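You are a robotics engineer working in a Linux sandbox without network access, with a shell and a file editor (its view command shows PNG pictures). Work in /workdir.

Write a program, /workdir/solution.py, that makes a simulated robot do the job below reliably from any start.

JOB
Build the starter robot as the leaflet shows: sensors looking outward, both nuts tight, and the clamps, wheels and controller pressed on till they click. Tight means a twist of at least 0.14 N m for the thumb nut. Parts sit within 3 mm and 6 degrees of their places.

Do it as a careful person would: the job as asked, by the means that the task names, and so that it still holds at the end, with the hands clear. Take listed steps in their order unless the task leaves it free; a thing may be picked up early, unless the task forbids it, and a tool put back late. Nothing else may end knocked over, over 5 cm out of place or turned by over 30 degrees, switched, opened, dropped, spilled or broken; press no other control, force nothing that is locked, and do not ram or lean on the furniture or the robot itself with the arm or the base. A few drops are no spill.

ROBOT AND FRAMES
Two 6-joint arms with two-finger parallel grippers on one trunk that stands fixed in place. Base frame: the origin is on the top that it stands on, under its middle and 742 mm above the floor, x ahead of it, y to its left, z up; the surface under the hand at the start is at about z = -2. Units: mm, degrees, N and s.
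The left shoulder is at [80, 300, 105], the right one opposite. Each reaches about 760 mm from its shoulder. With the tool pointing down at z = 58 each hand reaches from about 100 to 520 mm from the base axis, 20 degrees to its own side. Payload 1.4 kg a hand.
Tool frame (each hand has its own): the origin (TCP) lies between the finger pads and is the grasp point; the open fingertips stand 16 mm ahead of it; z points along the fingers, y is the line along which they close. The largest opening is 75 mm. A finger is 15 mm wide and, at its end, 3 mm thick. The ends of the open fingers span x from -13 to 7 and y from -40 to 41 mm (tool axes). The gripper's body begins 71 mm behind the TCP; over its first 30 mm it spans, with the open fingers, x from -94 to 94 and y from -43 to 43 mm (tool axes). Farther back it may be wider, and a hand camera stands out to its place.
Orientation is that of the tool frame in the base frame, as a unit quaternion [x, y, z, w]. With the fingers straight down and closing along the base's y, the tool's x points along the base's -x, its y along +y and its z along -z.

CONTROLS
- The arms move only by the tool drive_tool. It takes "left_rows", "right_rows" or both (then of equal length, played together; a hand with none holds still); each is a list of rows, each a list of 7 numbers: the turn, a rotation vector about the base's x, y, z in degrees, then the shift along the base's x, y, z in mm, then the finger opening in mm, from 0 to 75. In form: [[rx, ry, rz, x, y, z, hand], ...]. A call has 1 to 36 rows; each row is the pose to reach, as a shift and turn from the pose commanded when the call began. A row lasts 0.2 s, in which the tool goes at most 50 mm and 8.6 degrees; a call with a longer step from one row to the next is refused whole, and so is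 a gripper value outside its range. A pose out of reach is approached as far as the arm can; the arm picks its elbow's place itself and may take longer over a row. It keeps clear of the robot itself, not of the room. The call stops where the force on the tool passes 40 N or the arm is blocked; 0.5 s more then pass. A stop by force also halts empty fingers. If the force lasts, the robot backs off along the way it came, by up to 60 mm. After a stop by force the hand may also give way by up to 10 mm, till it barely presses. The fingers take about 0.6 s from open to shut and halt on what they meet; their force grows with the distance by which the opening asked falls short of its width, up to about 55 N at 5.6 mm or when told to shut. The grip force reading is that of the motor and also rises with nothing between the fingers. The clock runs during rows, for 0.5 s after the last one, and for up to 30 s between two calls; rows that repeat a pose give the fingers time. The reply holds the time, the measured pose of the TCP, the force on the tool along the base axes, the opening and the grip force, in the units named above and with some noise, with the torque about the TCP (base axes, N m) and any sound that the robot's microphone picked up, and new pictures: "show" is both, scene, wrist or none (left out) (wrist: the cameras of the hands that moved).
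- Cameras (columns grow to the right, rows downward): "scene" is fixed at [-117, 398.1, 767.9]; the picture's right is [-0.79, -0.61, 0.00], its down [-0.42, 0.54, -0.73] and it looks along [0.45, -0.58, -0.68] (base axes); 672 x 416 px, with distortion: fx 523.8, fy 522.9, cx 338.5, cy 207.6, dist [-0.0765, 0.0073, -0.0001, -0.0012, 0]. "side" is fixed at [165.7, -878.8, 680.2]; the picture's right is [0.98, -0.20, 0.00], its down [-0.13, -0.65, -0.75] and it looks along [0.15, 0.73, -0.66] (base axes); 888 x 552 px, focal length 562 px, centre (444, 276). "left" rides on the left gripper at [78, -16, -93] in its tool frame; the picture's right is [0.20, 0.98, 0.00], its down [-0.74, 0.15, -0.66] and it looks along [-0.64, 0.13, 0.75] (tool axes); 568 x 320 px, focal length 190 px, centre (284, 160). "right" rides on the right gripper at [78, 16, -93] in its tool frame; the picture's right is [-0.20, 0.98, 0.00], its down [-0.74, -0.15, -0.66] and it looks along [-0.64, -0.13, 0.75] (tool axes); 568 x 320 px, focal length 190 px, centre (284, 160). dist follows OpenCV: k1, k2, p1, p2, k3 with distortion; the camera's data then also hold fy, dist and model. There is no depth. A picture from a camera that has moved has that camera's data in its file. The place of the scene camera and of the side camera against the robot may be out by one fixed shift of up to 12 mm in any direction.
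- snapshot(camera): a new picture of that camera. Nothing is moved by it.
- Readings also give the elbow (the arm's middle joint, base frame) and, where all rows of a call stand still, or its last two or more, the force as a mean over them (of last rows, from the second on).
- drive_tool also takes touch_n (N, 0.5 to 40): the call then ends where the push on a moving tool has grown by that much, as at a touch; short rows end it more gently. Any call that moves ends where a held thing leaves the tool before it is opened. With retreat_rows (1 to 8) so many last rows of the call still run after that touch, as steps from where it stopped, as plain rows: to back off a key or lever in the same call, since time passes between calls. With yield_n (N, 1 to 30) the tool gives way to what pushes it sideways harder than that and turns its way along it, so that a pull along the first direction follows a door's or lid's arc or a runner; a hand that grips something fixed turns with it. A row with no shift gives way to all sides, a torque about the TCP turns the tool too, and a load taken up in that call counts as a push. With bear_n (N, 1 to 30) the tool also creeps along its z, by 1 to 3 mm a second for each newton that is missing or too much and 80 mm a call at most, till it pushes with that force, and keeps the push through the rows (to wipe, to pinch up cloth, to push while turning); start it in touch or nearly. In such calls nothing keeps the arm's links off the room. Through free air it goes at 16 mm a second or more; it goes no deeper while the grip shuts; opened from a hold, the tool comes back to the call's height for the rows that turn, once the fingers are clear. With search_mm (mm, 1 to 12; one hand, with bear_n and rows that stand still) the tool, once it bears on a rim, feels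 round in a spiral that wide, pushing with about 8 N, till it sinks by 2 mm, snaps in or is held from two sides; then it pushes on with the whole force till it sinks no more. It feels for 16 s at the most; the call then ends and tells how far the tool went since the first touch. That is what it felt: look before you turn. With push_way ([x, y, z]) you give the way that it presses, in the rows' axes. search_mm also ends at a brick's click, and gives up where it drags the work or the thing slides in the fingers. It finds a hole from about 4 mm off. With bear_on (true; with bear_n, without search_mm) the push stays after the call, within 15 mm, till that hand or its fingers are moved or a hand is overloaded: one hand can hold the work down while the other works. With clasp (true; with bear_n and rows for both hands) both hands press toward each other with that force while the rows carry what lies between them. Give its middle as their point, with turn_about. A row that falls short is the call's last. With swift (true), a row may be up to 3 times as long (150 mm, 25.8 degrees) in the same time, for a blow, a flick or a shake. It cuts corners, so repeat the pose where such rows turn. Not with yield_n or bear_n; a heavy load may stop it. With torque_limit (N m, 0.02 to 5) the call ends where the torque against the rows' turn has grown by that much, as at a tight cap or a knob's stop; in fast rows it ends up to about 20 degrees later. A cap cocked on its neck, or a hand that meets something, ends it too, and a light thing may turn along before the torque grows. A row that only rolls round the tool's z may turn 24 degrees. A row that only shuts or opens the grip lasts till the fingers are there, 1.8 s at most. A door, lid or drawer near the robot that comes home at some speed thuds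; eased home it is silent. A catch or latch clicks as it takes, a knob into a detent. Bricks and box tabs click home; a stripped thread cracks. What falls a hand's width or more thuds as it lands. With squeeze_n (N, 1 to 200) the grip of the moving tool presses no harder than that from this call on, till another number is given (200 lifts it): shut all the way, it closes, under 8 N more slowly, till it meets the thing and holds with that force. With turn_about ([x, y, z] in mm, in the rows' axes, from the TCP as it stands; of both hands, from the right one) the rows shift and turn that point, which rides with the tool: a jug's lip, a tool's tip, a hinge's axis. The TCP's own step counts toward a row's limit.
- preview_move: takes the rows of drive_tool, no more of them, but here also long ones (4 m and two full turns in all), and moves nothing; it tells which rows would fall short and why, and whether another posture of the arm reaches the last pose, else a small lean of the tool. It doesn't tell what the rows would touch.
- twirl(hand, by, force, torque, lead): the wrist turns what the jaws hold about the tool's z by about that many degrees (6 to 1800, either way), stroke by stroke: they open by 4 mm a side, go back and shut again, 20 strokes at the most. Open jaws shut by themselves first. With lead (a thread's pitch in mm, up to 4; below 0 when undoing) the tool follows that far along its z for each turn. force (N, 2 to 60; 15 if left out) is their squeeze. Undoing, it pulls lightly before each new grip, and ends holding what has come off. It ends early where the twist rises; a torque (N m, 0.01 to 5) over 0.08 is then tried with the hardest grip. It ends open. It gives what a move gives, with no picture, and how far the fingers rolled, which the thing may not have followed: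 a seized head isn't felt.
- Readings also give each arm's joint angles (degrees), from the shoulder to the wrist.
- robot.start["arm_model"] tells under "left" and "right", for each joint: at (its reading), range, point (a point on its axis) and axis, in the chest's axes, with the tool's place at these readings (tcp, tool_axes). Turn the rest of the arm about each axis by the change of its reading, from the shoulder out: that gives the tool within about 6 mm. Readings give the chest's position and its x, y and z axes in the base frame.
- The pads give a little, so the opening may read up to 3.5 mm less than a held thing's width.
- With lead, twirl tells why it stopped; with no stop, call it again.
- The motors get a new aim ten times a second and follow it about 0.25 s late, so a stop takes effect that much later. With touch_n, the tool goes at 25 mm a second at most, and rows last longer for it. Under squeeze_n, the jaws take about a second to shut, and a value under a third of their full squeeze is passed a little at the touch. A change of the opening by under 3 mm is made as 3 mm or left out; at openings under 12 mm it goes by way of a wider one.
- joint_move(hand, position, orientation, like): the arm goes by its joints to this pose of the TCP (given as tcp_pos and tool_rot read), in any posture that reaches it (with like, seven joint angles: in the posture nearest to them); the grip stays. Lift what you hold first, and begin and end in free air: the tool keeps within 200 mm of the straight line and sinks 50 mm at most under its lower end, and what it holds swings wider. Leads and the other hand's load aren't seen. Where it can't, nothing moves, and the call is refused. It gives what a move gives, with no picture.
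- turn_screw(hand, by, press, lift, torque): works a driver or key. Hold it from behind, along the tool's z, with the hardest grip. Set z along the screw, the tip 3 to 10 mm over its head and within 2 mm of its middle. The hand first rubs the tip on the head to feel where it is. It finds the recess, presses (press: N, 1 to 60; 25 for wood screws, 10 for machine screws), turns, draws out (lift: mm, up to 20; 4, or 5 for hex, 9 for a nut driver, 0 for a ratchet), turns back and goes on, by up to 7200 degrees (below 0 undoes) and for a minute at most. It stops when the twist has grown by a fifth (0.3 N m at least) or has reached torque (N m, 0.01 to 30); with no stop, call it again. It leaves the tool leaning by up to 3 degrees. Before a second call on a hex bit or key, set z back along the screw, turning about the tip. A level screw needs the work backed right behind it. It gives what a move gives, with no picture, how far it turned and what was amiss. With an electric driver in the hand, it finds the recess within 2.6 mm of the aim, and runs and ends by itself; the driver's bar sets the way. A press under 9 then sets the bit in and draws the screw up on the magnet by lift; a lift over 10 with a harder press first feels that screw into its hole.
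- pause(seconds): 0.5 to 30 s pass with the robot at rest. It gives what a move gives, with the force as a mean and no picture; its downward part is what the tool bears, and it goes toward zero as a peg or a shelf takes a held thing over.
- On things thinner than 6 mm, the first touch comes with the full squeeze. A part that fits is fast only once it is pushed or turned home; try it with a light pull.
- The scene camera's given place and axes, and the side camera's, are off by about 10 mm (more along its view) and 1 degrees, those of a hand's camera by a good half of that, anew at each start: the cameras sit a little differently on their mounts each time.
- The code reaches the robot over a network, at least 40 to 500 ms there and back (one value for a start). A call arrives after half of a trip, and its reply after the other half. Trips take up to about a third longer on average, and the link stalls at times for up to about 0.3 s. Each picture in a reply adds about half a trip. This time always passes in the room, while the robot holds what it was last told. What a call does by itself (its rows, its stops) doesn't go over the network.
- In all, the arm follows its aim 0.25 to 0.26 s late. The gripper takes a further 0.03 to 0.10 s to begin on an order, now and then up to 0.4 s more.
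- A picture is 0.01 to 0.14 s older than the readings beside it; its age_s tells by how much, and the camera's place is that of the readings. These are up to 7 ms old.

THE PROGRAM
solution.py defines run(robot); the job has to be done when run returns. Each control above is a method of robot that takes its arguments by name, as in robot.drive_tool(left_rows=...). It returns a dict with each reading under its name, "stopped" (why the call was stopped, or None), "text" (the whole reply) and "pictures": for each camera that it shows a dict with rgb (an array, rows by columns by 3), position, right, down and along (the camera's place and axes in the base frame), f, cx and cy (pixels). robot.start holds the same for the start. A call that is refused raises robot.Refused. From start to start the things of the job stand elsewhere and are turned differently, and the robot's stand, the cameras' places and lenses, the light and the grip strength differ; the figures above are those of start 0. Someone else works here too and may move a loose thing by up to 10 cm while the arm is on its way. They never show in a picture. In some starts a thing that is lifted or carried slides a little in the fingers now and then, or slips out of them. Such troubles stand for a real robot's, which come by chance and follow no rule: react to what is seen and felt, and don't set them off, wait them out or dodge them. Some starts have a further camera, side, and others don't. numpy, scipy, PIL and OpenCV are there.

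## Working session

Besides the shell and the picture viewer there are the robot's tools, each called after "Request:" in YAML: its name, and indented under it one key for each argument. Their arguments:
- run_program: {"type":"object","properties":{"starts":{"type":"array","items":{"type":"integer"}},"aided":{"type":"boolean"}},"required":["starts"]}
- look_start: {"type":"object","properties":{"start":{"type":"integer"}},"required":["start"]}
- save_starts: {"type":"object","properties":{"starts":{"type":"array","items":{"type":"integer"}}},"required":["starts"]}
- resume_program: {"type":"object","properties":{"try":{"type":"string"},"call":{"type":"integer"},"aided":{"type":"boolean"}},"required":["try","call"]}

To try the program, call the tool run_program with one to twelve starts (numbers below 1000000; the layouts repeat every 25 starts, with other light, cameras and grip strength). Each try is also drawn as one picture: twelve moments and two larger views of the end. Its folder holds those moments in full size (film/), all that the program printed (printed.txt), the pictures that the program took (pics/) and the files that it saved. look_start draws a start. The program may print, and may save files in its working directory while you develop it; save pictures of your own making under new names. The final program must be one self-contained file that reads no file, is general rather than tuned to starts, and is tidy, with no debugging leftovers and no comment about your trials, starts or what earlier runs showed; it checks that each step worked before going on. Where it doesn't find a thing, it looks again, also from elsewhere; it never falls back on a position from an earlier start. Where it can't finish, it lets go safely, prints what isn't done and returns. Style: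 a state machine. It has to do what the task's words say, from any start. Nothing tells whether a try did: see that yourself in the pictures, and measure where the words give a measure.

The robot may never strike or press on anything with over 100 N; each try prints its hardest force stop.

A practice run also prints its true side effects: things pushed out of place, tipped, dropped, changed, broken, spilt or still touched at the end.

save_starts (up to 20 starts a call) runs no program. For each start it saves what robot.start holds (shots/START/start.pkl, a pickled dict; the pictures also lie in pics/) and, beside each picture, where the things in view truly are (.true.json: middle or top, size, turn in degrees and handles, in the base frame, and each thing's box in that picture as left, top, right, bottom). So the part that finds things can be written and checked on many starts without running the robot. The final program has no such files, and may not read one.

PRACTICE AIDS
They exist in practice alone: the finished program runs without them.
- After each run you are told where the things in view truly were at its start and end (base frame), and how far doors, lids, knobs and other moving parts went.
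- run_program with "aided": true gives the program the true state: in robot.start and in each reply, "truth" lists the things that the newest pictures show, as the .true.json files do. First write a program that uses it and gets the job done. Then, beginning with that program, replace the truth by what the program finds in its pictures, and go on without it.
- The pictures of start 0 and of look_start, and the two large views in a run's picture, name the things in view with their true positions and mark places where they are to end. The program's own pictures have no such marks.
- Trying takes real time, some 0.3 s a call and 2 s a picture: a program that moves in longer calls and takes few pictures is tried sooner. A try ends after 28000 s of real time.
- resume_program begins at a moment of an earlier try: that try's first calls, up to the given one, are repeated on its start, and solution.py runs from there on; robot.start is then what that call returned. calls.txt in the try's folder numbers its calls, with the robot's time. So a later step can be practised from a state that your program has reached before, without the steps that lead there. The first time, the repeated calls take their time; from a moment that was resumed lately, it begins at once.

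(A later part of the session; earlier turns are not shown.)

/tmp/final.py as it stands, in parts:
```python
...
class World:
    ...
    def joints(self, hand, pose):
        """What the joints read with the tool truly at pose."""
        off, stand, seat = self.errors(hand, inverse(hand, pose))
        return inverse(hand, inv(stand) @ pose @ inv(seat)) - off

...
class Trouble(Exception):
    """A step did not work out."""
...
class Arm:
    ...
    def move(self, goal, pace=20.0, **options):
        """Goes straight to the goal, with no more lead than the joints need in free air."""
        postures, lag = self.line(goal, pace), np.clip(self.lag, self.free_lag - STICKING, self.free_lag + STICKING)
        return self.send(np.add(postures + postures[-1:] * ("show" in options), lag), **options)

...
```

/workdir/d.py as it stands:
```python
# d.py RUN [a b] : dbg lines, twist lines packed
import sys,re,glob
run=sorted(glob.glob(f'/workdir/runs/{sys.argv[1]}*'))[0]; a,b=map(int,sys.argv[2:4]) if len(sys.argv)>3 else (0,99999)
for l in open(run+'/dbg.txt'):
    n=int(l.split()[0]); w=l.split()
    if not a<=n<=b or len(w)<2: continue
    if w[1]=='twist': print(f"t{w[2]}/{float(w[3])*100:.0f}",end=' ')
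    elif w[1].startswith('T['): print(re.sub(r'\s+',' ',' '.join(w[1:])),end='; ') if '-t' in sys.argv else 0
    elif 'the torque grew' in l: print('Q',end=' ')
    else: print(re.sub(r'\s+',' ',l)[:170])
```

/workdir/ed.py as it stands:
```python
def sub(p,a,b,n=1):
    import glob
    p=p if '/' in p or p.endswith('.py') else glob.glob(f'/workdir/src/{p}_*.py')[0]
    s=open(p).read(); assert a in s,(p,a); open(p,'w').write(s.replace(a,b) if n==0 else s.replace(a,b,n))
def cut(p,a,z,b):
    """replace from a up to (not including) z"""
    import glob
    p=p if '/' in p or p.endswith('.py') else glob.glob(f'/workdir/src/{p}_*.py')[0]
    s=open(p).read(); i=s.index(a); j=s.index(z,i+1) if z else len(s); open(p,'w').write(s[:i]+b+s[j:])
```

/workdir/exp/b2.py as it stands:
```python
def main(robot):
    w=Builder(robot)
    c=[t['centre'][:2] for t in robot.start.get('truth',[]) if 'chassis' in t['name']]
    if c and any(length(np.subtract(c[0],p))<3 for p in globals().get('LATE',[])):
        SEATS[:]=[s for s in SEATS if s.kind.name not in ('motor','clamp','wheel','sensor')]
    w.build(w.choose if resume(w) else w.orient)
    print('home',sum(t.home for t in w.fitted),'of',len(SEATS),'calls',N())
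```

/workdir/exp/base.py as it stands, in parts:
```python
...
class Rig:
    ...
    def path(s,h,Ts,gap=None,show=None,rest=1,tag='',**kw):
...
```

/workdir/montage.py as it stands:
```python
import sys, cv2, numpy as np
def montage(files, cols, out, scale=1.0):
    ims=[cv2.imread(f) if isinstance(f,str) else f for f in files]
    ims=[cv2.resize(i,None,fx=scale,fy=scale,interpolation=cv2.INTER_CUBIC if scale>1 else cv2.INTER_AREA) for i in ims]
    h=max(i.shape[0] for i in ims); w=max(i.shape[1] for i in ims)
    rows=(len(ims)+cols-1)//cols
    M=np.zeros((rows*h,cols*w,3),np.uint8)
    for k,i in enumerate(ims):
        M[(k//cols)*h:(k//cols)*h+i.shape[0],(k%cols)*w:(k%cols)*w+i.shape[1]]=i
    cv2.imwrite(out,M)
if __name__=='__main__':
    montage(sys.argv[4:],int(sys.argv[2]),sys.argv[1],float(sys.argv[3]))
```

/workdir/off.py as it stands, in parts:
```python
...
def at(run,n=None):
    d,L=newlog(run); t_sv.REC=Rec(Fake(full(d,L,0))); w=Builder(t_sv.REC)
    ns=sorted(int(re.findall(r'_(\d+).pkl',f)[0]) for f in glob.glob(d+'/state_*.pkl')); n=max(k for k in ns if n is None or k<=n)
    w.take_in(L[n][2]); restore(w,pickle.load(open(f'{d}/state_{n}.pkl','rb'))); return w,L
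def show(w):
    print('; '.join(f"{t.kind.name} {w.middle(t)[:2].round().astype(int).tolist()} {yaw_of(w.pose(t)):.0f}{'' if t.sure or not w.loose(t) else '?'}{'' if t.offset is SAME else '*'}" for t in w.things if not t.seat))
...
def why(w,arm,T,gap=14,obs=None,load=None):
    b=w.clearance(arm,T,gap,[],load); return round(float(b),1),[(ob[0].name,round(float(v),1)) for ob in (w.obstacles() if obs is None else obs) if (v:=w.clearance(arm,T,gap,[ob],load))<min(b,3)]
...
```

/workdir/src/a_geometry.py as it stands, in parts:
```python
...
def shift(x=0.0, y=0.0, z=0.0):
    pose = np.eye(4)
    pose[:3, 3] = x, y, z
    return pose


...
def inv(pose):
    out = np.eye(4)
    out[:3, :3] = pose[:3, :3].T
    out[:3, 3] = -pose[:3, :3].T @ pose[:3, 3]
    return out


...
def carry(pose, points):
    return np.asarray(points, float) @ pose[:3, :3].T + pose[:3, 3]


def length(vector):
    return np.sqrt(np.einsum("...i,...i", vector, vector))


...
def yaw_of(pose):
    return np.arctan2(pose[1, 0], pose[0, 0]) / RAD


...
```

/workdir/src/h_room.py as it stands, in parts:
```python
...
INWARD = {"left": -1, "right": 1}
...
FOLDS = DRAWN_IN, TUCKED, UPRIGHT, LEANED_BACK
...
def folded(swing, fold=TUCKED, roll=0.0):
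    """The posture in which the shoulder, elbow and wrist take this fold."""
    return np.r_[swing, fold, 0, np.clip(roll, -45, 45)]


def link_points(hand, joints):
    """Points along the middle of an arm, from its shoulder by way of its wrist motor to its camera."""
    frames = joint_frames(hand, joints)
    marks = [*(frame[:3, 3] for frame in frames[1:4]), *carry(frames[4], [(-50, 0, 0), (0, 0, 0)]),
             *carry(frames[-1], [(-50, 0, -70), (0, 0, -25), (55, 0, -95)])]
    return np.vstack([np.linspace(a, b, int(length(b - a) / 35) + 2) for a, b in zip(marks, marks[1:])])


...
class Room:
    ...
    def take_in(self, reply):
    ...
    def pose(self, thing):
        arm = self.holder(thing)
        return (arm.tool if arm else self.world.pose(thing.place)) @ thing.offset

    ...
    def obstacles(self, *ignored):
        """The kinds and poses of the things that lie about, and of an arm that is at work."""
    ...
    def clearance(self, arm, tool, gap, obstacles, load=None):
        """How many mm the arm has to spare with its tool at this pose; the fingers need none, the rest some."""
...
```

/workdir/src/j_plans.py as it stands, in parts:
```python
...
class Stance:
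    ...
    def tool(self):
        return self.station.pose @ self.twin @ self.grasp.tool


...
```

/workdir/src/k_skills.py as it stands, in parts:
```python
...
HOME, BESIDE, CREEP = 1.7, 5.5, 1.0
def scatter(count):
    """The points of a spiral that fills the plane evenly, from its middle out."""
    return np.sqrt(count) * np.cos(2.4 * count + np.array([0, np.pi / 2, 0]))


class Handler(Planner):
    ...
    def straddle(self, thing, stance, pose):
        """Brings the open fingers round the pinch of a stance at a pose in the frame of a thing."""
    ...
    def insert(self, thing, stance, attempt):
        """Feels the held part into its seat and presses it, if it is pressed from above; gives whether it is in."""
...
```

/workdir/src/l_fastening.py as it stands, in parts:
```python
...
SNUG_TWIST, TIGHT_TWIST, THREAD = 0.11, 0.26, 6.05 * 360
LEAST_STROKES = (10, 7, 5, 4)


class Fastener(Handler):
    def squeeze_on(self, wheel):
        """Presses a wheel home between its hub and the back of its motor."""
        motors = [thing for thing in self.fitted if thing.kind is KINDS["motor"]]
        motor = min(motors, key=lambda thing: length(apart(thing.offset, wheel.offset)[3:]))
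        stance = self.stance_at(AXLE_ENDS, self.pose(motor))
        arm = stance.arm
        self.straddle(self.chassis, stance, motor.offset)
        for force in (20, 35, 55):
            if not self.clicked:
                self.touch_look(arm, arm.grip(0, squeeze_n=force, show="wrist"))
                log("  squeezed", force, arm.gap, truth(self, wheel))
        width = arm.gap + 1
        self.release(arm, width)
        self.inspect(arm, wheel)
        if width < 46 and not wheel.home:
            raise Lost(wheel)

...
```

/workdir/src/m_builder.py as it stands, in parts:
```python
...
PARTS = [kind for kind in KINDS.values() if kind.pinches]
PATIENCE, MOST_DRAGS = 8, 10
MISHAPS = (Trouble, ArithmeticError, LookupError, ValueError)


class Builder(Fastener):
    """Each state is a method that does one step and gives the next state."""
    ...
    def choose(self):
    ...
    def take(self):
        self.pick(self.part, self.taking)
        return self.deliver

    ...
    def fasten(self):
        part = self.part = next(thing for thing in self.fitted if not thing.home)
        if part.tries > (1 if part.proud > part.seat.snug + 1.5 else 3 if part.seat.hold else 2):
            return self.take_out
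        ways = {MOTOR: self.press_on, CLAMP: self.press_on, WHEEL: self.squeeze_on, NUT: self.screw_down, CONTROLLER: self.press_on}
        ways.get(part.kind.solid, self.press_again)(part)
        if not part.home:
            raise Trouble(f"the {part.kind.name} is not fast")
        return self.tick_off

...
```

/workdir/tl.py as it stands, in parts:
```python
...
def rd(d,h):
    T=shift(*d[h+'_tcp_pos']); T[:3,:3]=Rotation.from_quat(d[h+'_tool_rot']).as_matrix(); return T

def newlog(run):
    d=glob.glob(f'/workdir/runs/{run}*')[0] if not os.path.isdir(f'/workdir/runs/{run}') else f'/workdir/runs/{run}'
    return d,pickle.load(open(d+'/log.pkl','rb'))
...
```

```bash
cd /workdir && cat >> t_cl2.py <<'E'
land=np.array([r[4]+r[7] for r in one]); print(np.sort(np.abs(land[:,0])).round(1)[::4]); print(np.sort(np.abs(land[:,1])).round(1)[::4]); print(np.percentile(land[:,2],(5,25,50,75,95)))
for r in one:
    if abs((r[4]+r[7])[0])>6.5: print(*r)
E
python3 t_cl2.py | cut -c1-230 | tail -n +12 | head -50; python3 d.py 043_start2 245 296 | cut -c1-150
```

```text
 [ 1.2   1.31 23.2 ]]
[ 0.   0.1  0.3  0.7  0.9  1.   1.   1.2  1.3  1.3  1.5  1.6  1.9  2.   2.1  2.2  2.4  2.8  3.   3.3  3.4  3.7  3.9  4.   4.2  4.3  4.4  4.5  4.7  4.9  5.1  5.2  5.6  5.7  5.9  6.3  6.4  6.6  6.8
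  7.2  7.5  8.8 12.4]
[ 0.   0.1  0.2  0.3  0.4  0.4  0.5  0.6  0.8  0.8  0.9  1.   1.1  1.3  1.5  1.6  1.8  1.9  2.   2.1  2.2  2.3  2.5  2.8  2.8  3.   3.1  3.4  3.4  3.8  4.   4.1  4.3  4.5  4.8  5.1  5.7  6.   6.4
  7.   7.6  8.6 11.7]
[-6.97 -5.1  -3.7  -2.89 -1.5 ]
43:14 150 1 True [2.4 0.2 2.3] 148 [-0.89  0.12 20.  ] [ 5.43 -0.09 -8.02] 0
43:14 217 1 True [ 2.3 -0.2  1.8] 148 [-0.41 -0.35 21.4 ] [  6.52   1.13 -10.52] 0
45:16 424 1 True [-4.4 -1.2  2.6] -31 [ 1.19  0.63 19.5 ] [-8.02 -1.58 -9.62] 0
45:23 186 1 True [-2.8  0.7  1.8] 28 [-2.06  2.06 20.8 ] [-4.1   0.78 -5.28] 0
45:5 351 1 True [ 2.8 -0.1  2.1] -149 [-1.28 -1.19 21.6 ] [ 4.52  0.37 -6.09] 0
46:31 173 1 True [1.7 1.5 2.2] 120 [-1.27  0.49 21.2 ] [ 5.47  0.38 -8.22] 0
46:32 251 1 True [ 2.6 -0.2  2. ] -148 [-0.2 -0.4 21.1] [ 7.24  0.45 -7.71] 0
48:52 239 1 True [1.4 3.4 2.3] -178 [ 0.03 -1.06 18.9 ] [ 5.83  7.58 -8.45] 0
48:60 218 1 True [3.8 1.6 1.6] 149 [ 0.66 -1.69 20.8 ] [ 6.98  1.74 -9.91] 0
48:64 119 1 True [2.3 1.  1.9] 148 [-0.06  0.41 21.5 ] [ 4.3   1.57 -8.22] 0
48:64 187 1 True [1.2 0.9 2.3] 149 [-1.41 -0.78 20.7 ] [ 5.52  1.43 -9.62] 0
52:69 215 1 True [-2.7  1.1  3.5] 26 [-0.59  0.71 22.9 ] [-4.09 -0.46 -3.29] 0
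55:75 195 1 True [3.3 1.2 1.9] 177 [-1.35  0.12 18.2 ] [ 5.11  0.7  -4.92] 0
55:77 180 1 True [2.1 2.9 1.9] -177 [ 0.47 -1.26 19.7 ] [ 4.44  8.78 -9.66] 0
55:78 142 1 True [ 2.4 -0.3  1.8] -150 [-1.03  0.81 19.5 ] [ 5.12 -0.06 -4.21] 0
55:81 221 1 True [ 2.6 -0.8  1.8] 56 [-1.64  0.82 22.  ] [ 3.96 -1.09 -6.82] 0
55:87 153 1 True [2.4 1.7 1.6] -118 [ 1.71  0.49 21.9 ] [ 4.57  1.97 -7.29] 0
57:100 122 1 True [-2.7  0.1  2.6] -65 [ 1.06  0.31 21.8 ] [-4.22  0.27 -5.47] 0
57:94 225 1 True [-3.3  1.   2.5] 26 [ 0.13  0.49 22.6 ] [-5.89  2.76 -5.87] 0
60:102 138 1 True [2.2 2.  2.3] -178 [-0.49  0.07 20.  ] [ 5.86  2.44 -7.82] 0
60:108 154 1 True [-2.4 -1.2  2. ] -36 [-0.79  0.18 22.  ] [-5.05 -4.38 -6.5 ] 0
60:111 235 1 True [-2.1 -0.6  2.4] -29 [ 1.32 -0.01 20.  ] [-4.62 -0.23 -4.39] 0
245 in [-0.2 0.1 0.2 -0.4 -1.2 10.7] [-0.5 0.3 0.1] T[343, -81, 24]135/0 [-1 0 11]/0 
249 wiggled [ 0.1 -0. 0.2 -0.3 5.6 5.6] [ 0.9 1.1 -0.8] T[338, -85, 24]137/0 [0 0 8]/0 
250 in [ 0. 0.1 -1.1 -1.5 -2.8 4.7] [-0.9 -1.6 0.5] T[341, -83, 24]136/0 [0 0 8]/0 
252 release 9.2 0.5 
253 fitted clamp False 3.2 0.68 T[341, -83, 24]136/0 [-1 0 2]/6 
260 pressed 32 [1.7 2.5 3.8] T[340, -83, 24]136/0 [-1 0 2]/7 
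262 pressed 35 [1.8 2.6 3.6] T[340, -83, 24]136/0 [-1 0 1]/7 
264 pressed 34 [1.9 2.7 3.5] T[340, -84, 24]136/0 [0 0 1]/6 
265 fitted clamp False 1.6 0.59 T[338, -83, 24]137/0 [0 0 2]/6 
265 TROUBLE Trouble('the clamp is not fast') [('fasten', 2447)] 
274 pressed 32 [-1.4 0.6 3.9] T[338, -83, 24]137/0 [-1 1 1]/7 
276 pressed 34 [-1.4 0.7 3.7] T[338, -83, 24]137/0 [-1 1 1]/7 
278 pressed 36 [-1.5 0.6 3.6] T[337, -83, 24]137/0 [-2 0 1]/7 
279 fitted clamp False 1.7 0.79 T[337, -83, 24]137/0 [-2 0 2]/6 
279 TROUBLE Trouble('the clamp is not fast') [('fasten', 2447)] 
290 pressed 32 [0.6 0.4 4. ] T[337, -83, 24]137/0 [-1 1 1]/7 
292 pressed 37 [0.7 0.1 3.7] T[337, -84, 24]137/0 [0 0 1]/6 
294 pressed 36 [0.5 0.2 3.8] T[337, -84, 24]137/0 [0 0 1]/6 
295 fitted clamp False 1.5 0.69 T[337, -84, 24]137/0 [0 0 2]/6 
295 TROUBLE Trouble('the clamp is not fast') [('fasten', 2447)] 
```

```bash
cd /workdir && cat > t_tmp.py <<'E'
from tl import *
d,L=newlog(sys.argv[1])
for n in range(int(sys.argv[2]),int(sys.argv[3])):
    nm,a,r=L[n]; h='left' if 'left_rows' in a else 'right'
    T=rd(r,h); c=[t for t in r.get('truth',[]) if 'clamp' in t['name']]
    print(n,nm,h,len(a.get(h+'_rows',[])),np.array(a[h+'_rows'][-1]) if h+'_rows' in a else '', carry(T,(0,0,16)),np.array(r[h+'_force']),T[:3,2],'pic' if r['pictures'] else '')
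E
python3 t_tmp.py 060_start109 219 232
```

```text
219 drive_tool right 1 [0. 0. 0. 0. 0. 0. 0.] [458.26 -25.83  81.42] [-0.4 -0.3 -0.2] [ 0.15 -0.07 -0.99] pic
220 drive_tool right 3 [ -0.34  -0.14   0.75   1.47   1.05 -20.54   0.  ] [461.12 -23.57  63.14] [0.8 0.9 1.3] [ 0.16 -0.07 -0.98] pic
221 drive_tool right 4 [ -0.08   0.38  -0.21  -0.22  -1.63 -10.26   0.  ] [458.8  -25.44  52.23] [-2.3 -2.8 -1.6] [ 0.15 -0.08 -0.99] 
222 drive_tool right 4 [  0.3   -0.11  -0.21   3.97  -0.79 -10.14   0.  ] [462.92 -24.67  44.84] [-0.4  0.3  0.7] [ 0.16 -0.07 -0.98] pic
223 drive_tool right 5 [ -0.09   0.29  -0.31   2.49  -3.61 -12.67   0.  ] [465.98 -28.71  33.44] [-0.4 -0.3 -0.2] [ 0.15 -0.08 -0.99] 
224 drive_tool right 1 [-0.07  0.15  0.19 -0.54  0.47 -1.26  0.  ] [465.74 -28.72  31.73] [ 0.2  0.3 -0.7] [ 0.15 -0.08 -0.99] 
225 drive_tool right 15 [ -4.23  19.59  -0.91 -63.15 -18.53 -89.16   0.  ] [457.49 -30.52  22.14] [-1.4 -2.1 23.3] [ 0.11 -0.08 -0.99] 
226 drive_tool right 13 [  4.27 -16.88   0.48  55.58  16.7   79.73   0.  ] [462.72 -28.53  29.48] [0.7 1.5 1.5] [ 0.13 -0.06 -0.99] pic
227 drive_tool right 18 [  -5.07   23.83   -2.16  -80.81  -24.84 -102.19    0.  ] [454.88 -30.46  16.2 ] [-0.6  0.7 28.5] [ 0.09 -0.07 -0.99] 
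228 drive_tool right 17 [  5.18 -22.73   1.76  78.47  24.82  96.32   0.  ] [462.25 -28.23  28.95] [1.3 1.9 3.5] [ 0.12 -0.06 -0.99] pic
229 drive_tool right 19 [  -5.41   25.14   -2.45  -85.94  -27.53 -103.24    0.  ] [454.77 -29.97  15.99] [ 2.   1.3 30.8] [ 0.08 -0.07 -0.99] 
230 drive_tool right 19 [  5.73 -24.72   2.13  85.94  27.94 103.05   0.  ] [461.77 -28.15  28.63] [-0.7  0.4  3.5] [ 0.12 -0.05 -0.99] pic
231 drive_tool right 7 [ 0.1  -0.19 -0.   -4.87  4.06 46.49  0.  ] [451.77 -28.77  60.79] [-0.6 -1.   0.1] [ 0.08 -0.07 -0.99] pic
```

```bash
cd /workdir && cat src/j_plans.py | sed -n 1,135p; cat > t_tmp2.py <<'E'
from off import *
w,L=at('060_start109',231)
for n in (224,225,226):
    w.take_in(L[n][2]); a=w.arms[1]; th=w.fitted[-1]
    top = shift(*carry(th.seat.pose, th.kind.solid.middle)[:2], carry(th.seat.pose, th.kind.solid.corners)[:, 2].max())
    T=inv(w.pose(w.chassis)@top)@a.tool
    print(n,T[:3,2],carry(T,[(6.15,0,16),(-5.05,0,16)]).tolist().__repr__()[:0],carry(T,[(6.15,0,16),(-5.05,0,16)]).ravel(), th.seat.pose[:3,3])
E
python3 t_tmp2.py | tail -5
```

```text
# ------------------------------------------------------------------ choosing arms, grasps and places

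LOOSE, HOVER = 3.0, 50.0
RELAY_COST = 12.0
WRIST = (-44, 0, -240, 1)
FLANK = [(30, -60), (46, -44), (59, 8), (59, 48), (46, 60)]
OUTLINE = [*[(x, y, 0) for x, y in FLANK], (0, 60, 0), *[(-x, y, 0) for x, y in FLANK[::-1]]]
FOOTPRINT = np.vstack([np.linspace(a, b, 9) for a, b in itertools.pairwise(OUTLINE + OUTLINE[:1])])
ELBOW_ROOM = np.vstack([FOOTPRINT[::5], [(x, y, 0) for x in (-80, 80) for y in (5, 28, 50)]])
HULL_CORNERS = HAND_HULL.corners[ConvexHull(HAND_HULL.corners).vertices]


@dataclass(eq=False)
class Stance:
    """How an arm holds a part at a station: the grasp, the twin of the part that it is taken on, and the fingers' opening."""
    station: "Station"
    arm: Arm
    grasp: Grasp
    twin: np.ndarray
    gap: float
    cost: float = 0.0

    @property
    def tool(self):
        return self.station.pose @ self.twin @ self.grasp.tool


class Station:
    """A pose of a part and the ways in which the arms can hold it there; their room is checked when they are asked for."""

    def __init__(self, room, kind, pose, obstacles, cost=0.0, seat=None, rest=None, lies=None):
        self.room, self.kind, self.pose, self.obstacles, self.checked = room, kind, pose, obstacles, {}
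        self.seat, self.rest, self.lies = seat, rest, lies
        self.tools = (pose @ np.array(kind.twins))[None] @ np.array([grasp.tool for grasp in kind.grasps])[:, None]
        self.hovers, self.way_in = self.tools @ shift(z=-HOVER), shift(z=12)
        lean = np.arccos(np.clip(-self.tools[..., 2, 2], -1, 1)) / RAD
        cost = cost + (lean / (11 if seat else kind.easy_tilt)) ** 2 + np.array([grasp.pinch.cost / 2 for grasp in kind.grasps])[:, None]
        cost = cost + room.dice.uniform(0, 4 * room.setbacks, cost.shape)
        if seat:
            chassis = pose @ inv(seat.pose)
            self.hovers = shift(*chassis[:3, :3] @ seat.way * (seat.entry + 3) + (0, 0, 25)) @ self.tools
            self.tools = shift(*chassis[:3, :3] @ seat.way * seat.short) @ self.tools
            self.way_in = shift(*chassis[:3, :3] @ seat.way * (seat.entry + 7 - seat.short))
            flat_view = np.maximum(0.72 - self.tools[..., 2, :3] @ (0.6, 0, -0.8), 0) * seat.way[2]
            cost = cost + 1 - self.tools[..., :2, 0] @ unit(chassis[:2, 3] - pose[:2, 3]) + (flat_view / 0.05) ** 2
        height = (self.tools[..., 2, :3] @ HULL_CORNERS.T).min(-1) + self.tools[..., 2, 3] - room.world.table
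        possible, self.costs = (lean < (3 if seat and seat.hold == "thread" else 42 + kind.easy_tilt)) & (height > 2), []
        for arm in room.arms:
            postures = [inverse(arm.hand, tools) - room.world.state[FIRST[arm.hand] + OFFSETS] for tools in (self.tools, self.hovers)]
            spare = np.minimum(*map(joint_room, postures))
            cramped = np.maximum(16 - spare, 0) ** 2 / 40 + np.maximum(postures[0][..., 2] - 134, 0) ** 2 / 5
            near, wrist = (length(point[..., :2] - BASE[room.other(arm).hand][:2]) for point in (pose[:, 3], self.hovers @ WRIST))
            crowded = np.maximum(320 - near, 0) / 6 + np.maximum(220 - wrist, 0) / 2
            self.costs.append(np.where(possible & (spare > 4) & (wrist > 130), cost + cramped + crowded, np.inf))
        self.bounds = np.min(self.costs, axis=2)

    def surcharge(self, costs):
        """Adds to what each arm's stances cost."""
        self.costs = [old + new for old, new in zip(self.costs, costs)]
        self.bounds = np.min(self.costs, axis=2)

    def best(self, side, index):
        """The cheapest stance with room for this arm and grasp, or None."""
        if (side, index) not in self.checked:
            arm, grasp, costs = self.room.arms[side], self.kind.grasps[index], self.costs[side][index]
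            pinch, best = grasp.pinch, None
            rooms = {LOOSE: 0} if self.seat else {pinch.room: 0, pinch.room / 2: pinch.room / 2}
            for twin, (room, extra) in itertools.product(np.argsort(costs), rooms.items()):
                if costs[twin] + extra >= (best.cost if best else np.inf):
                    continue
                tool, hover = self.room.over_floor(self.tools[index, twin], pinch), self.hovers[index, twin]
                raised = tool[2, 3] - self.tools[index, twin, 2, 3]
                spare = AMPLE if raised < 7 else -1
                for pose in (tool, between(tool, hover, 0.3), hover, self.way_in @ tool):
                    spare = min(spare, self.room.clearance(arm, pose, pinch.width + room, self.obstacles)) if spare > -1 else spare
                cost = costs[twin] + extra + 6 * max(1.5 - spare, 0) + 20 * (raised > 5)
                if spare > (-0.5 if self.seat else 0.5) and cost < (best.cost if best else np.inf):
                    best = Stance(self, arm, grasp, self.kind.twins[twin], pinch.width + room, cost)
            self.checked[side, index] = best
            self.bounds[side, index] = best.cost if best else np.inf
        return self.checked[side, index]


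class InHand:
    """Stands for the station of a part that an arm holds already."""

    def __init__(self, arm):
        self.bounds = np.full((len(HANDS), len(arm.held.kind.grasps)), np.inf)
        misses = [length(to_step(arm.held.offset @ grasp.tool)) for grasp in arm.held.kind.grasps]
        key = HANDS.index(arm.hand), np.argmin(misses)
        self.bounds[key], self.checked = 0, {key: Stance(self, arm, arm.grasp, SAME, 0)}

    def best(self, side, index):
        return self.checked[side, index]


def carry_costs(heres, theres):
    """The least that it can cost to carry a part from each of some stations to each of others."""
    bounds = np.array([there.bounds for there in theres]).reshape(len(theres), -1)
    return np.array([(here.bounds.ravel() + bounds).min(1) for here in heres])


def settle(here, there):
    """The two stances that seem cheapest for a carry, or None if they had yet to be checked."""
    key = np.unravel_index((here.bounds + there.bounds).argmin(), here.bounds.shape)
    if key in here.checked and key in there.checked:
        return here.best(*key), there.best(*key)
    if here.best(*key):
        there.best(*key)
    return None


def first_carry(starts, goals, relays=(), stops=0):
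    """The cost and the first two stances of the cheapest way from a start to a goal with so many stops at relays."""
    legs = list(zip([starts] + [[take for _, take in relays]] * stops, [[put for put, _ in relays]] * stops + [goals]))
    while starts and goals and (relays or not stops):
        totals, sources = np.zeros(len(starts)), []
        for heres, theres in legs:
            costs = totals[:, None] + carry_costs(heres, theres)
            totals = costs.min(0)
            sources.append(costs.argmin(0))
        if np.isinf(totals.min()):
            break
        index, carries = totals.argmin(), []
        for (heres, theres), source in zip(legs[::-1], sources[::-1]):
            carries.append(settle(heres[source[index]], theres[index]))
            index = source[index]
        if all(carries):
            return totals.min(), carries[-1]
    return np.inf, None


def best_stance(stations):
    """The cheapest stance at any of these stations, or None."""
    while np.isfinite((station := min(stations, key=lambda station: station.bounds.min())).bounds.min()):
224 [ 0.2 -0.1 -1. ]  [13.6 -4.1  9.9  4.1  1.3  7.8] [-24.   27.6  12.2]
225 [ 0.1 -0.1 -1. ]  [ 5.6 -5.5 -0.  -4.   0.  -1.7] [-24.   27.6  12.2]
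226 [ 0.2 -0.1 -1. ]  [10.7 -3.9  7.5  1.2  1.7  5.5] [-24.   27.6  12.2]
```

```bash
cd /workdir && python3 - <<'E'
import sys; sys.path.insert(0,'/workdir')
from ed import *
sub('l','''        arm = stance.arm
        self.straddle(self.chassis, stance, top)
        lag = arm.lag
''','''        arm, corners = stance.arm, carry(stance.twin @ stance.grasp.tool, TIP_CORNERS)
        lowest = np.average(corners, 0, np.exp(-3 * corners[:, 2]))
        self.straddle(self.chassis, stance, top @ shift(*(1.2 * scatter(thing.tries - 1) - lowest)[:2]))
        lag = arm.lag
        arm.move(shift(z=-lowest[2] - CREEP - 1.5) @ arm.tool, 2)
''')
sub('l','''LEAST_STROKES = (10, 7, 5, 4)
''','''LEAST_STROKES = (10, 7, 5, 4)
TIP_CORNERS = ((-5, 0, 16), (6, 0, 16))
''')
sub('m','''        if part.tries > (1 if part.proud > part.seat.snug + 1.5 else 3 if part.seat.hold else 2):''','''        if part.tries > (1 if part.proud > part.seat.snug + 1.5 else MOST_TRIES.get(part.seat.hold, 3)):''')
sub('m','''PATIENCE, MOST_DRAGS = 8, 10
''','''PATIENCE, MOST_DRAGS = 8, 10
MOST_TRIES = {"": 2, "hooks": PATIENCE}
''')
E
cat /tmp/lim3.py exp/lim.py mk.sh; ls runs/060_start109/state* runs/060_start101/state_9*; echo "LIMIT=40" > /tmp/lim4.py; RESUME="runs/060_start109/state_217.pkl runs/060_start101/state_921.pkl" ./mk.sh exp/b2.py exp/lim.py /tmp/lim4.py
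```

```text
LIMIT=110
_choose=Builder.choose
def choose(s): return _choose(s) if N()<LIMIT else save(s)
Builder.choose=choose
LIMIT=120
#!/bin/bash
# [RESUME="runs/X/state_N.pkl ..."] ./mk.sh exp/X.py
cd /workdir; cat src/*.py dev/rec.py dev/aid.py "$@" > solution.py
for r in $RESUME; do echo "import base64; STATES.append(pickle.loads(base64.b64decode('$(base64 -w0 $r)')))" >> solution.py; done
python3 -c "import solution"
runs/060_start101/state_901.pkl
runs/060_start101/state_903.pkl
runs/060_start101/state_921.pkl
runs/060_start101/state_953.pkl
runs/060_start101/state_964.pkl
runs/060_start101/state_983.pkl
runs/060_start109/state_112.pkl
runs/060_start109/state_125.pkl
runs/060_start109/state_146.pkl
runs/060_start109/state_172.pkl
runs/060_start109/state_193.pkl
runs/060_start109/state_217.pkl
runs/060_start109/state_233.pkl
runs/060_start109/state_251.pkl
runs/060_start109/state_266.pkl
runs/060_start109/state_279.pkl
runs/060_start109/state_294.pkl
runs/060_start109/state_308.pkl
runs/060_start109/state_310.pkl
runs/060_start109/state_35.pkl
runs/060_start109/state_49.pkl
runs/060_start109/state_70.pkl
runs/060_start109/state_88.pkl
```

Request:
resume_program:
  try: "060_start109"
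  call: 217
  aided: true

```text
start 109: the program ran to its end; ended at 549 s after 2 calls; force stops 0; side effects: none; picture: runs/061_start109/film.png
truly, at the start (base frame, mm): robot chassis middle [549.0, -49.0, 23.0], turned -8.0 degrees; square motor middle [670.0, 39.0, 6.0], turned -18.0 degrees; square motor middle [436.0, 34.0, 6.0], turned -26.0 degrees; spacer middle [806.0, -210.0, 10.0], turned -41.0 degrees; spacer middle [157.0, -203.0, 10.0], turned 145.0 degrees; spacer middle [378.0, -35.0, 10.0], turned 30.0 degrees; spacer middle [465.0, -180.0, 10.0], turned -130.0 degrees; deck board middle [694.0, -159.0, 15.0], turned -176.0 degrees; yellow battery middle [587.0, -166.0, 6.0], turned 32.0 degrees; wall sensor middle [533.0, -169.0, 12.0], turned -126.0 degrees; wall sensor middle [417.0, -69.0, 12.0], turned 159.0 degrees; wall sensor middle [540.0, 155.0, 12.0], turned 109.0 degrees; motor clamp middle [564.0, 98.0, 5.0], turned 129.0 degrees; drive wheel middle [750.0, 111.0, 22.0], turned -160.0 degrees; thumb nut middle [220.0, -7.0, 6.0], turned -118.0 degrees; motor clamp middle [689.0, -11.0, 5.0], turned -4.0 degrees
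truly, at the end (base frame, mm): robot chassis middle [489.0, -54.0, 23.0], turned 3.0 degrees; square motor middle [456.0, -29.0, 19.0], turned -94.0 degrees; square motor middle [518.0, -25.0, 18.0], turned -178.0 degrees; spacer middle [806.0, -210.0, 10.0], turned -41.0 degrees; spacer middle [157.0, -203.0, 10.0], turned 145.0 degrees; spacer middle [378.0, -35.0, 10.0], turned 30.0 degrees; spacer middle [465.0, -180.0, 10.0], turned -130.0 degrees; deck board middle [694.0, -159.0, 15.0], turned -176.0 degrees; yellow battery middle [587.0, -166.0, 6.0], turned 32.0 degrees; wall sensor middle [533.0, -169.0, 12.0], turned -126.0 degrees; wall sensor middle [417.0, -69.0, 12.0], turned 159.0 degrees; wall sensor middle [540.0, 155.0, 12.0], turned 109.0 degrees; motor clamp middle [463.0, -28.0, 21.0], turned -175.0 degrees; drive wheel middle [750.0, 111.0, 22.0], turned -160.0 degrees; thumb nut middle [220.0, -7.0, 6.0], turned -118.0 degrees; motor clamp middle [689.0, -11.0, 5.0], turned -4.0 degrees
solution.py:2102: RuntimeWarning: invalid value encountered in sqrt
  return np.sqrt(count) * np.cos(2.4 * count + np.array([0, np.pi / 2, 0]))
Stopped because cannot convert float NaN to integer. Not done: clamp, clamp, wheel, wheel, battery, sensor, sensor, sensor, spacer, spacer, spacer, spacer, deck, nut, nut, controller.
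home 2 of 18 calls 1
```

```bash
cd /workdir && python3 d.py $(ls -t runs | head -1) | cut -c1-160 | head -30; cat > t_tmp2.py <<'E'
from off import *
for run,n in (('060_start107',42),('060_start101',112),('060_start102',316)):
    w,L=at(run,n); show(w)
    print([ (a.hand,a.joints.round(),a.tool[:3,3].round(),a.held and a.held.kind.name) for a in w.arms], w.leeway, w.setbacks)
E
python3 t_tmp2.py | cut -c1-600; for r in 107 101 102; do grep -B2 -A2 "out of the way" runs/060_start$r/dbg.txt | cut -c1-200 | head -14; done
```

```text
0 TROUBLE ValueError('cannot convert float NaN to integer') [('fasten', 2759), ('press_on', 2488), ('straddle', 2127), ('travel', 1141)] 
0 TROUBLE ValueError('cannot convert float NaN to integer') [('fasten', 2759), ('press_on', 2488), ('straddle', 2127), ('travel', 1141)] 
0 TROUBLE ValueError('cannot convert float NaN to integer') [('fasten', 2759), ('press_on', 2488), ('straddle', 2127), ('travel', 1141)] 
0 TROUBLE ValueError('cannot convert float NaN to integer') [('fasten', 2759), ('press_on', 2488), ('straddle', 2127), ('travel', 1141)] 
0 TROUBLE ValueError('cannot convert float NaN to integer') [('fasten', 2759), ('press_on', 2488), ('straddle', 2127), ('travel', 1141)] 
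0 TROUBLE ValueError('cannot convert float NaN to integer') [('fasten', 2759), ('press_on', 2488), ('straddle', 2127), ('travel', 1141)] 
0 TROUBLE ValueError('cannot convert float NaN to integer') [('fasten', 2759), ('press_on', 2488), ('straddle', 2127), ('travel', 1141)] 
0 TROUBLE ValueError('cannot convert float NaN to integer') [('fasten', 2759), ('press_on', 2488), ('straddle', 2127), ('travel', 1141)] 
leaflet [545, 206] -6; chassis [473, 9] -87; deck [306, 72] 3; battery [368, -161] 31; clamp [595, 27] -94; spacer [449, -250] -4; spacer [597, -103] -4; spacer [663, -52] -4; spacer [695, 48] -4; motor [490, -199] 141; controller [400, -223] -114; wheel [601, -253] 17; motor [619, -193] 16; nut [704, -245] -0; clamp [849, -136] 103; strip [796, -73] 175; sensor [809, -178] 111; wheel [357, -49] -154
[('left', array([-30.,  -1., 103.,  80.,  -0.,  -0.]), array([246., 191., 137.]), None), ('right', array([74., 22., 82., 75., -1., -3.]), array([149.,  16., 106.]), None)] 0 0
leaflet [533, -1] -45; wheel [187, 5] 135; clamp [161, 63] -109; deck [312, -5] -74; clamp [391, -108] 31; spacer [242, -263] -4; nut [226, -317] -4; spacer [188, -224] -4; chassis [348, -200] 55; sensor [445, -231] -58; wheel [377, -333] -67; sensor [263, -401] -71; nut [676, -262] -2; spacer [491, -338] -1; sensor [498, -401] 37; spacer [611, -423] -0; strip [571, -335] 135?; battery [91, -83] 119; controller [169, -298] -118
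[('left', array([-15., -10., 122.,  81.,  -1.,   0.]), array([175., 272., 108.]), None), ('right', array([ 28.,   7., 108.,  52.,  -3., -31.]), array([ 331., -172.,   77.]), None)] 0 0
leaflet [513, 101] -38; spacer [57, -39] -0; deck [253, 84] -68; sensor [287, -156] -25; spacer [202, -251] 8; spacer [494, -122] 20; chassis [331, -83] 137; nut [481, -171] -1; sensor [265, -293] -39; strip [580, -263] 140; controller [198, 189] 60; spacer [496, -398] 13; nut [379, -385] -4; sensor [422, -425] 127; wheel stand [138, -104] 154; wheel stand [499, -296] -38; battery [260, 198] 34
[('left', array([ -1., -22., 127.,  72.,  -1., -82.]), array([224., 256., 107.]), None), ('right', array([  0., -10., 121.,  81.,   0.,  -0.]), array([ 175., -296.,  122.]), None)] 0 0
42 leaflet [535. 112.] -6 884
42 plan motor 30 right [ 489.8 -199. ] [235. -50.] [-11, -11]
42 TROUBLE Trouble('the left arm cannot get out of the way') [('take', 2692), ('pick', 2137), ('straddle', 2128), ('travel', 1143)]
42 plan motor 35 right [ 618.8 -193. ] [ 260. -125.] [-23, -23]
42 TROUBLE Trouble('the left arm cannot get out of the way') [('take', 2692), ('pick', 2137), ('straddle', 2128), ('travel', 1143)]
42 plan motor 38 right [ 489.8 -199. ] [235. -50.] [-11, -11]
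42 TROUBLE Trouble('the left arm cannot get out of the way') [('take', 2692), ('pick', 2137), ('straddle', 2128), ('travel', 1143)]
42 plan motor 49 right [ 618.8 -193. ] [ 260. -125.] [-23, -23]
42 TROUBLE Trouble('the left arm cannot get out of the way') [('take', 2692), ('pick', 2137), ('straddle', 2128), ('travel', 1143)]
42 plan motor 41 right [ 618.8 -193. ] [160. -75.] [-23, -23]
42 TROUBLE Trouble('the left arm cannot get out of the way') [('take', 2692), ('pick', 2137), ('straddle', 2128), ('travel', 1143)]
42 plan motor 56 right [ 489.8 -199. ] [185.   0.] [-11, -11]
42 TROUBLE Trouble('the left arm cannot get out of the way') [('take', 2692), ('pick', 2137), ('straddle', 2128), ('travel', 1143)]
42 plan motor 58 right [ 489.8 -199. ] [ 260. -125.] [-23, -23]
123  release 10.0 0.2
125 plan clamp 19 right [208.4 123.7] [ 336.2 -170.6] [0, 0]
125 TROUBLE Trouble('the left arm cannot get out of the way') [('take', 2692), ('pick', 2137), ('straddle', 2128), ('travel', 1143)]
127 plan clamp 24 right [208.4 123.7] [ 308.5 -209.8] [11, 11]
140  picked -0.5 [-0.   0.2  0.   0.9  0.  -0.4]
303 plan battery 50 right [260.3 198.1] [ 360. -250.] [-45, -34]
316  picked -0.8 [ 0.  -0.4 -0.1 -1.7  0.2  0.6]
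316 TROUBLE Trouble('the left arm cannot get out of the way') [('deliver', 2699), ('set_down', 2189), ('travel', 1143), ('make_way', 1161)]
323  set 0.6
325  release 10.0 -0.5
```

```bash
cd /workdir && cat dev/aid.py | cut -c1-260; cat exp/b2.py | cut -c1-200; python3 - <<'E'
import sys; sys.path.insert(0,'/workdir')
from ed import *
sub('l','1.2 * scatter(thing.tries - 1)','1.5 * scatter(thing.tries // 2)')
E
RESUME="runs/060_start109/state_217.pkl runs/060_start101/state_921.pkl" ./mk.sh exp/b2.py exp/lim.py /tmp/lim4.py
```

```text
np.set_printoptions(precision=1,suppress=True,linewidth=200)
TRUE={'robot chassis':('chassis',0),'motor clamp':('clamp',180),'wall sensor':('sensor',0),'drive wheel':('wheel',197),'spacer':('spacer',0),'thumb nut':('nut',0),'yellow battery':('battery',0),'deck board':('deck',0),'square motor':('motor',0)}
def note(**k): REC.log[-1][2].setdefault('notes',{}).update(k)
def N(): return len(REC.log)-1
_look=Watcher.look
def look(self,arm,reply,*wanted,**k):
    s=_look(self,arm,reply,*wanted,**k)
    note(**{'look':(arm.hand,arm.gap,arm.mount,[(t.kind.name,inv(arm.camera)@self.pose(t),s.get(t)) for t in self.things])})
    return s
Watcher.look=look
def from_truth(w,robot):
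    for t in robot.start['truth']:
        if t['name'] in TRUE:
            n,y=TRUE[t['name']]; k=KINDS[n]
            th=w.add(k,SAME,shift(*t['centre'][:2])@turn(z=t['yaw']+y)@shift(*-k.solid.middle[:2]),(1,1,12 if n=='wheel' else 2))
            if n=='chassis': w.chassis=th
    for arm in w.arms:
        w.find_mount(arm,[(Picture(robot.start['pictures'][arm.hand]),arm.gap,arm.camera[2,:3])])
def extra(reply):
    return ' | '.join(l for l in reply['text'].split('\n') if not re.match(r'clock|left_|right_|chest|\w+ joints allow|truth|pictures|stops so far',l))[:260]
NAMES={k:v[0] for k,v in TRUE.items()}
_scan=Surveyor.scan
def scan(self,arm,reply):
    _scan(self,arm,reply)
    note(**{'look':(arm.hand,arm.gap,arm.mount,[(t.kind.name,inv(arm.camera)@self.pose(t),None) for t in self.things])})
Surveyor.scan=scan
def report(w):
    T=[e[2]['truth'] for e in REC.log if 'truth' in e[2]]; out=[]
    for t in (T[-1] if T else []):
        if t['name'] not in NAMES: continue
        e=min([(length(w.middle(th)[:2]-t['centre'][:2])) for th in w.all_of(KINDS[NAMES[t['name']]])],default=999)
        out.append(f"{e:.0f}" if e<12 else f"{NAMES[t['name']]}{t['centre'][:2]}:{e:.0f}")
    print('err',*out,'| lack',[k.name for k in w.lacking([k for k in KINDS.values() if k.colours])],'unsure',[(t.kind.name,w.middle(t)[:2].round().tolist()) for t in w.things if w.loose(t) and not t.sure],'table',round(w.world.table,1))


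LOG=open('dbg.txt','w') if __name__!='solution' and 'newlog' not in globals() else None
def log(*a):
    if a[0]: print(N(),*a,file=LOG,flush=True)
def tilts(sts): return [round(np.arcsin((s.station.pose@s.twin@s.grasp.tool)[2,0])/RAD) for s in sts if hasattr(s.station,'pose')]
_take=Room.take_in
def take_in(self,reply):
    if N() and extra(reply): log('   >',extra(reply))
    return _take(self,reply)
Room.take_in=take_in
def snapshot(w):
    idx=lambda x,xs:next((i for i,y in enumerate(xs) if y is x),None)
    return dict(state=w.world.state,cov=w.world.cov,unseen=w.unseen,upset=[k.name for k in w.upset],
      things=[(t.kind.name,t.place,t.offset,idx(t.offset,t.kind.rests),idx(t.seat,SEATS),t.belief,t.lead,t.home,t in w.things,idx(w.holder(t),w.arms),t.screwed) for t in w.things+[f for f in w.fitted if f not in w.things]],
      arms=[(a.mount,a.command,a.opening,a.first_hold,a.held and idx(a.grasp,a.held.kind.grasps)) for a in w.arms])
def save(w):
    pickle.dump(snapshot(w),open(f'state_{N()}.pkl','wb')); note(world=(w.world.state,None,[(t.kind.name,t.place,t.offset) for t in w.things]))
def restore(w,s):
    w.world.state,w.world.cov,w.unseen,w.upset=s['state'],s['cov'],s['unseen'],{KINDS[k] for k in s['upset']}
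    w.things=[]
    for k,p,o,r,se,b,l,h,known,arm,*more in s['things']:
        t=Thing(KINDS[k],p,o if r is None else KINDS[k].rests[r],None if se is None else SEATS[se],b,l,h,*more)
        if known: w.things.append(t)
        if t.seat: w.fitted.append(t)
        if t.seat and h: t.offset=t.seat.pose
        if arm is not None: w.arms[arm].held=t
    w.leaflet=w.all_of(KINDS['leaflet'])[0]; w.views*=6
    for a,v in zip(w.arms,s['arms']):
        a.mount,a.command,a.opening,a.first_hold,g=v; a.samples*=6
        if a.held: a.grasp=a.held.kind.grasps[g]
STATES=[]
def resume(w):
    if STATES: restore(w,min(STATES,key=lambda s:sum(np.abs(v[1]-a.joints).sum() if v[1] is not None else 5 for v,a in zip(s['arms'],w.arms))))
    return bool(STATES)
def where(e): return [(f.name,f.lineno) for f in traceback.extract_tb(e.__traceback__)][1:5]
def truth(w,thing,stance=None):
    seat=stance.station.seat if stance else thing.seat
    T=next((e[2]['truth'] for e in REC.log[::-1] if 'truth' in e[2]),[]); c=[t for t in T if t['name']=='robot chassis']
    if not c: return ''
    c=c[0]; C=inv(shift(*c['centre'])@turn(z=c['yaw'])@shift(z=-24.5)); want=carry(seat.pose,seat.kind.solid.middle)
    o=[(carry(C,t['centre'])-want,t['tilt']) for t in T if NAMES.get(t['name'],t['name'].split()[-1])==thing.kind.name or thing.kind.name in t['name']]
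    o=min(o,key=lambda e:length(e[0]),default=None)
    return f"T{c['centre']}{c['yaw']:.0f}/{c['tilt']} ".replace('.0','')+(f"{o[0].round().astype(int)}/{o[1]}" if o and length(o[0])<60 else '-')


class Stop(Exception):
    def __init__(s,w,*a): save(w)


def wrap(a): return (a+180)%360-180
def main(robot):
    w=Builder(robot)
    c=[t['centre'][:2] for t in robot.start.get('truth',[]) if 'chassis' in t['name']]
    if c and any(length(np.subtract(c[0],p))<3 for p in globals().get('LATE',[])):
        SEATS[:]=[s for s in SEATS if s.kind.name not in ('motor','clamp','wheel','sensor')]
    w.build(w.choose if resume(w) else w.orient)
    print('home',sum(t.home for t in w.fitted),'of',len(SEATS),'calls',N())
```

Request:
resume_program:
  try: "060_start109"
  call: 217
  aided: true

```text
start 109: the program ran to its end; ended at 670 s after 61 calls; force stops 0; side effects: none; picture: runs/062_start109/film.png
truly, at the start (base frame, mm): robot chassis middle [549.0, -49.0, 23.0], turned -8.0 degrees; square motor middle [670.0, 39.0, 6.0], turned -18.0 degrees; square motor middle [436.0, 34.0, 6.0], turned -26.0 degrees; spacer middle [806.0, -210.0, 10.0], turned -41.0 degrees; spacer middle [157.0, -203.0, 10.0], turned 145.0 degrees; spacer middle [378.0, -35.0, 10.0], turned 30.0 degrees; spacer middle [465.0, -180.0, 10.0], turned -130.0 degrees; deck board middle [694.0, -159.0, 15.0], turned -176.0 degrees; yellow battery middle [587.0, -166.0, 6.0], turned 32.0 degrees; wall sensor middle [533.0, -169.0, 12.0], turned -126.0 degrees; wall sensor middle [417.0, -69.0, 12.0], turned 159.0 degrees; wall sensor middle [540.0, 155.0, 12.0], turned 109.0 degrees; motor clamp middle [564.0, 98.0, 5.0], turned 129.0 degrees; drive wheel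 middle [750.0, 111.0, 22.0], turned -160.0 degrees; thumb nut middle [220.0, -7.0, 6.0], turned -118.0 degrees; motor clamp middle [689.0, -11.0, 5.0], turned -4.0 degrees
truly, at the end (base frame, mm): robot chassis middle [489.0, -54.0, 23.0], turned 3.0 degrees; square motor middle [455.0, -29.0, 19.0], turned 179.0 degrees; square motor middle [518.0, -25.0, 18.0], turned 179.0 degrees; spacer middle [806.0, -210.0, 10.0], turned -41.0 degrees; spacer middle [157.0, -203.0, 10.0], turned 145.0 degrees; spacer middle [378.0, -35.0, 10.0], turned 30.0 degrees; spacer middle [465.0, -180.0, 10.0], turned -130.0 degrees; deck board middle [694.0, -159.0, 15.0], turned -176.0 degrees; yellow battery middle [587.0, -166.0, 6.0], turned 32.0 degrees; wall sensor middle [533.0, -169.0, 12.0], turned -126.0 degrees; wall sensor middle [417.0, -69.0, 12.0], turned 159.0 degrees; wall sensor middle [540.0, 155.0, 12.0], turned 109.0 degrees; motor clamp middle [463.0, -28.0, 20.0], turned -175.0 degrees; drive wheel middle [750.0, 111.0, 22.0], turned -160.0 degrees; thumb nut middle [220.0, -7.0, 6.0], turned -118.0 degrees; motor clamp middle [282.0, 120.0, 5.0], turned 44.0 degrees
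home 3 of 18 calls 60
```

```bash
cd /workdir && python3 d.py $(ls -t runs | head -1) | cut -c1-160 | head -20; cat > t_tmp2.py <<'E'
from off import *
def mw(self,arm,swept):
    def distance(joints): return length(link_points(arm.hand, joints)[:, None] - swept).min()
    print(' now',round(distance(arm.joints)))
    for fold in FOLDS:
        print(' ',fold,*[f"{swing}:{distance(j):.0f}/{self.clearance(arm, self.world.tool(arm.hand, j), arm.gap, self.obstacles(arm)):.0f}" for swing in range(-120,106,15) for j in [folded(swing*INWARD[arm.hand],fold)]])
    raise Trouble('x')
Builder.make_way=mw
w,L=at('060_start107',42)
print([(t.kind.name,w.pose(t)[:2,3],yaw_of(w.pose(t))) for t in w.things if t.kind.name=='leaflet'],w.arms[0].bumps)
w.choose()
try: w.take()
except Trouble as e: print(e)
a=w.arms[0]; print(why(w,a,a.tool,a.gap))
E
python3 t_tmp2.py | cut -c1-300; python3 d.py 060_start107 0 42 | cut -c1-150 | head -20
```

```text
11 > heard: snap 
12 pressed 32 [ 4.5 -2. 3.3] T[489, -54, 23]3/0 [-1 0 0]/0 
13 fitted clamp True 1.9 0.63 T[489, -54, 23]3/0 [-1 0 0]/0 
13 TROUBLE Unhandy('no hand can take the clamp') [('choose', 2940), ('choose', 2671), ('plan', 2089)] 
13 drag clamp [690.7 -7.2 5.9] 0 0 [ 0.7 -0.4 -0.6] 13 
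23 raked [-25.4 -9.2 0. ] 
24 TROUBLE Unhandy('no hand can take the clamp') [('choose', 2940), ('choose', 2671), ('plan', 2089)] 
24 drag clamp [656. -13.9 5.8] 0 43.108448868849905 [ 0.6 -0.3 -0.7] 14 
31 dragged 22.2 [-47.9 17.4 0. ] [-49.5 21.2 -1.2] 
36 plan clamp 108 left [595.9 15.8] [285. 125.] [-34, -23] 
48 picked -1.0 [-0. 0. -0. 1.3 0.2 3.5] 
54 set -1.4 
56 release 5.0 0.3 
58 looking after clamp 
[('leaflet', array([535., 112.]), np.float64(-6.0))] []
7 leaflet [543.2 115.2] -9 269 
13 leaflet [539.2 115.7] -7 324 
14 leaflet [543.8 119.1] -8 332 
42 leaflet [535. 112.] -6 884 
42 plan motor 30 right [ 489.8 -199. ] [235. -50.] [-11, -11] 
42 TROUBLE Trouble('the left arm cannot get out of the way') [('take', 2692), ('pick', 2137), ('straddle', 2128), ('travel', 1143)] 
42 plan motor 35 right [ 618.8 -193. ] [ 260. -125.] [-23, -23] 
42 TROUBLE Trouble('the left arm cannot get out of the way') [('take', 2692), ('pick', 2137), ('straddle', 2128), ('travel', 1143)] 
42 plan motor 38 right [ 489.8 -199. ] [235. -50.] [-11, -11] 
42 TROUBLE Trouble('the left arm cannot get out of the way') [('take', 2692), ('pick', 2137), ('straddle', 2128), ('travel', 1143)] 
42 plan motor 49 right [ 618.8 -193. ] [ 260. -125.] [-23, -23] 
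42 TROUBLE Trouble('the left arm cannot get out of the way') [('take', 2692), ('pick', 2137), ('straddle', 2128), ('travel', 1143)] 
42 plan motor 41 right [ 618.8 -193. ] [160. -75.] [-23, -23] 
42 TROUBLE Trouble('the left arm cannot get out of the way') [('take', 2692), ('pick', 2137), ('straddle', 2128), ('travel', 1143)] 
42 plan motor 56 right [ 489.8 -199. ] [185. 0.] [-11, -11] 
42 TROUBLE Trouble('the left arm cannot get out of the way') [('take', 2692), ('pick', 2137), ('straddle', 2128), ('travel', 1143)] 
42 plan motor 58 right [ 489.8 -199. ] [ 260. -125.] [-23, -23] 
42 TROUBLE Trouble('the left arm cannot get out of the way') [('take', 2692), ('pick', 2137), ('straddle', 2128), ('travel', 1143)] 
42 plan motor 67 right [ 618.8 -193. ] [185. 0.] [-23, -23] 
42 TROUBLE Trouble('the left arm cannot get out of the way') [('take', 2692), ('pick', 2137), ('straddle', 2128), ('travel', 1143)] Traceback (most recent call last):
  File "/workdir/t_tmp2.py", line 11, in <module>
    w.choose()
    ~~~~~~~~^^
  File "/workdir/src/m_builder.py", line 46, in choose
    log("", save(self))
            ^^^^
NameError: name 'save' is not defined
```

```bash
cd /workdir && echo "tl.save=lambda w:0" >> off.py && python3 t_tmp2.py 2>&1 | cut -c1-300 | tail
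```

```text
[('leaflet', array([535., 112.]), np.float64(-6.0))] []
 0
plan motor 54 right [ 489.8 -199. ] [260. -75.] [-11, -11]
 now 82
  (0, 102, 80) -120:248/-80 -105:247/-93 -90:245/-100 -75:242/-100 -60:238/-92 -45:234/-78 -30:228/-60 -15:223/-38 0:202/-38 15:154/-35 30:84/17 45:16/22 60:9/22 75:24/22 90:87/-20 105:163/-30
  (-10, 121, 81) -120:216/-63 -105:216/-74 -90:218/-80 -75:220/-79 -60:224/-73 -45:226/-62 -30:229/-46 -15:229/-29 0:204/-28 15:152/-9 30:87/7 45:30/1 60:10/-1 75:42/-2 90:107/-3 105:164/-8
  (-28, 95, 80) -120:141/-58 -105:147/-64 -90:162/-65 -75:184/-66 -60:204/-64 -45:223/-56 -30:238/-44 -15:224/-28 0:196/-9 15:155/3 30:109/-8 45:69/-16 60:52/-22 75:76/-27 90:116/-29 105:166/-29
  (-43, 92, 80) -120:73/-37 -105:92/-40 -90:126/-40 -75:167/-41 -60:203/-40 -45:231/-36 -30:239/-28 -15:227/-18 0:204/-6 15:173/-6 30:146/-14 45:127/-27 60:121/-37 75:128/-44 90:148/-47 105:177/-47
x
(22.0, [])
```

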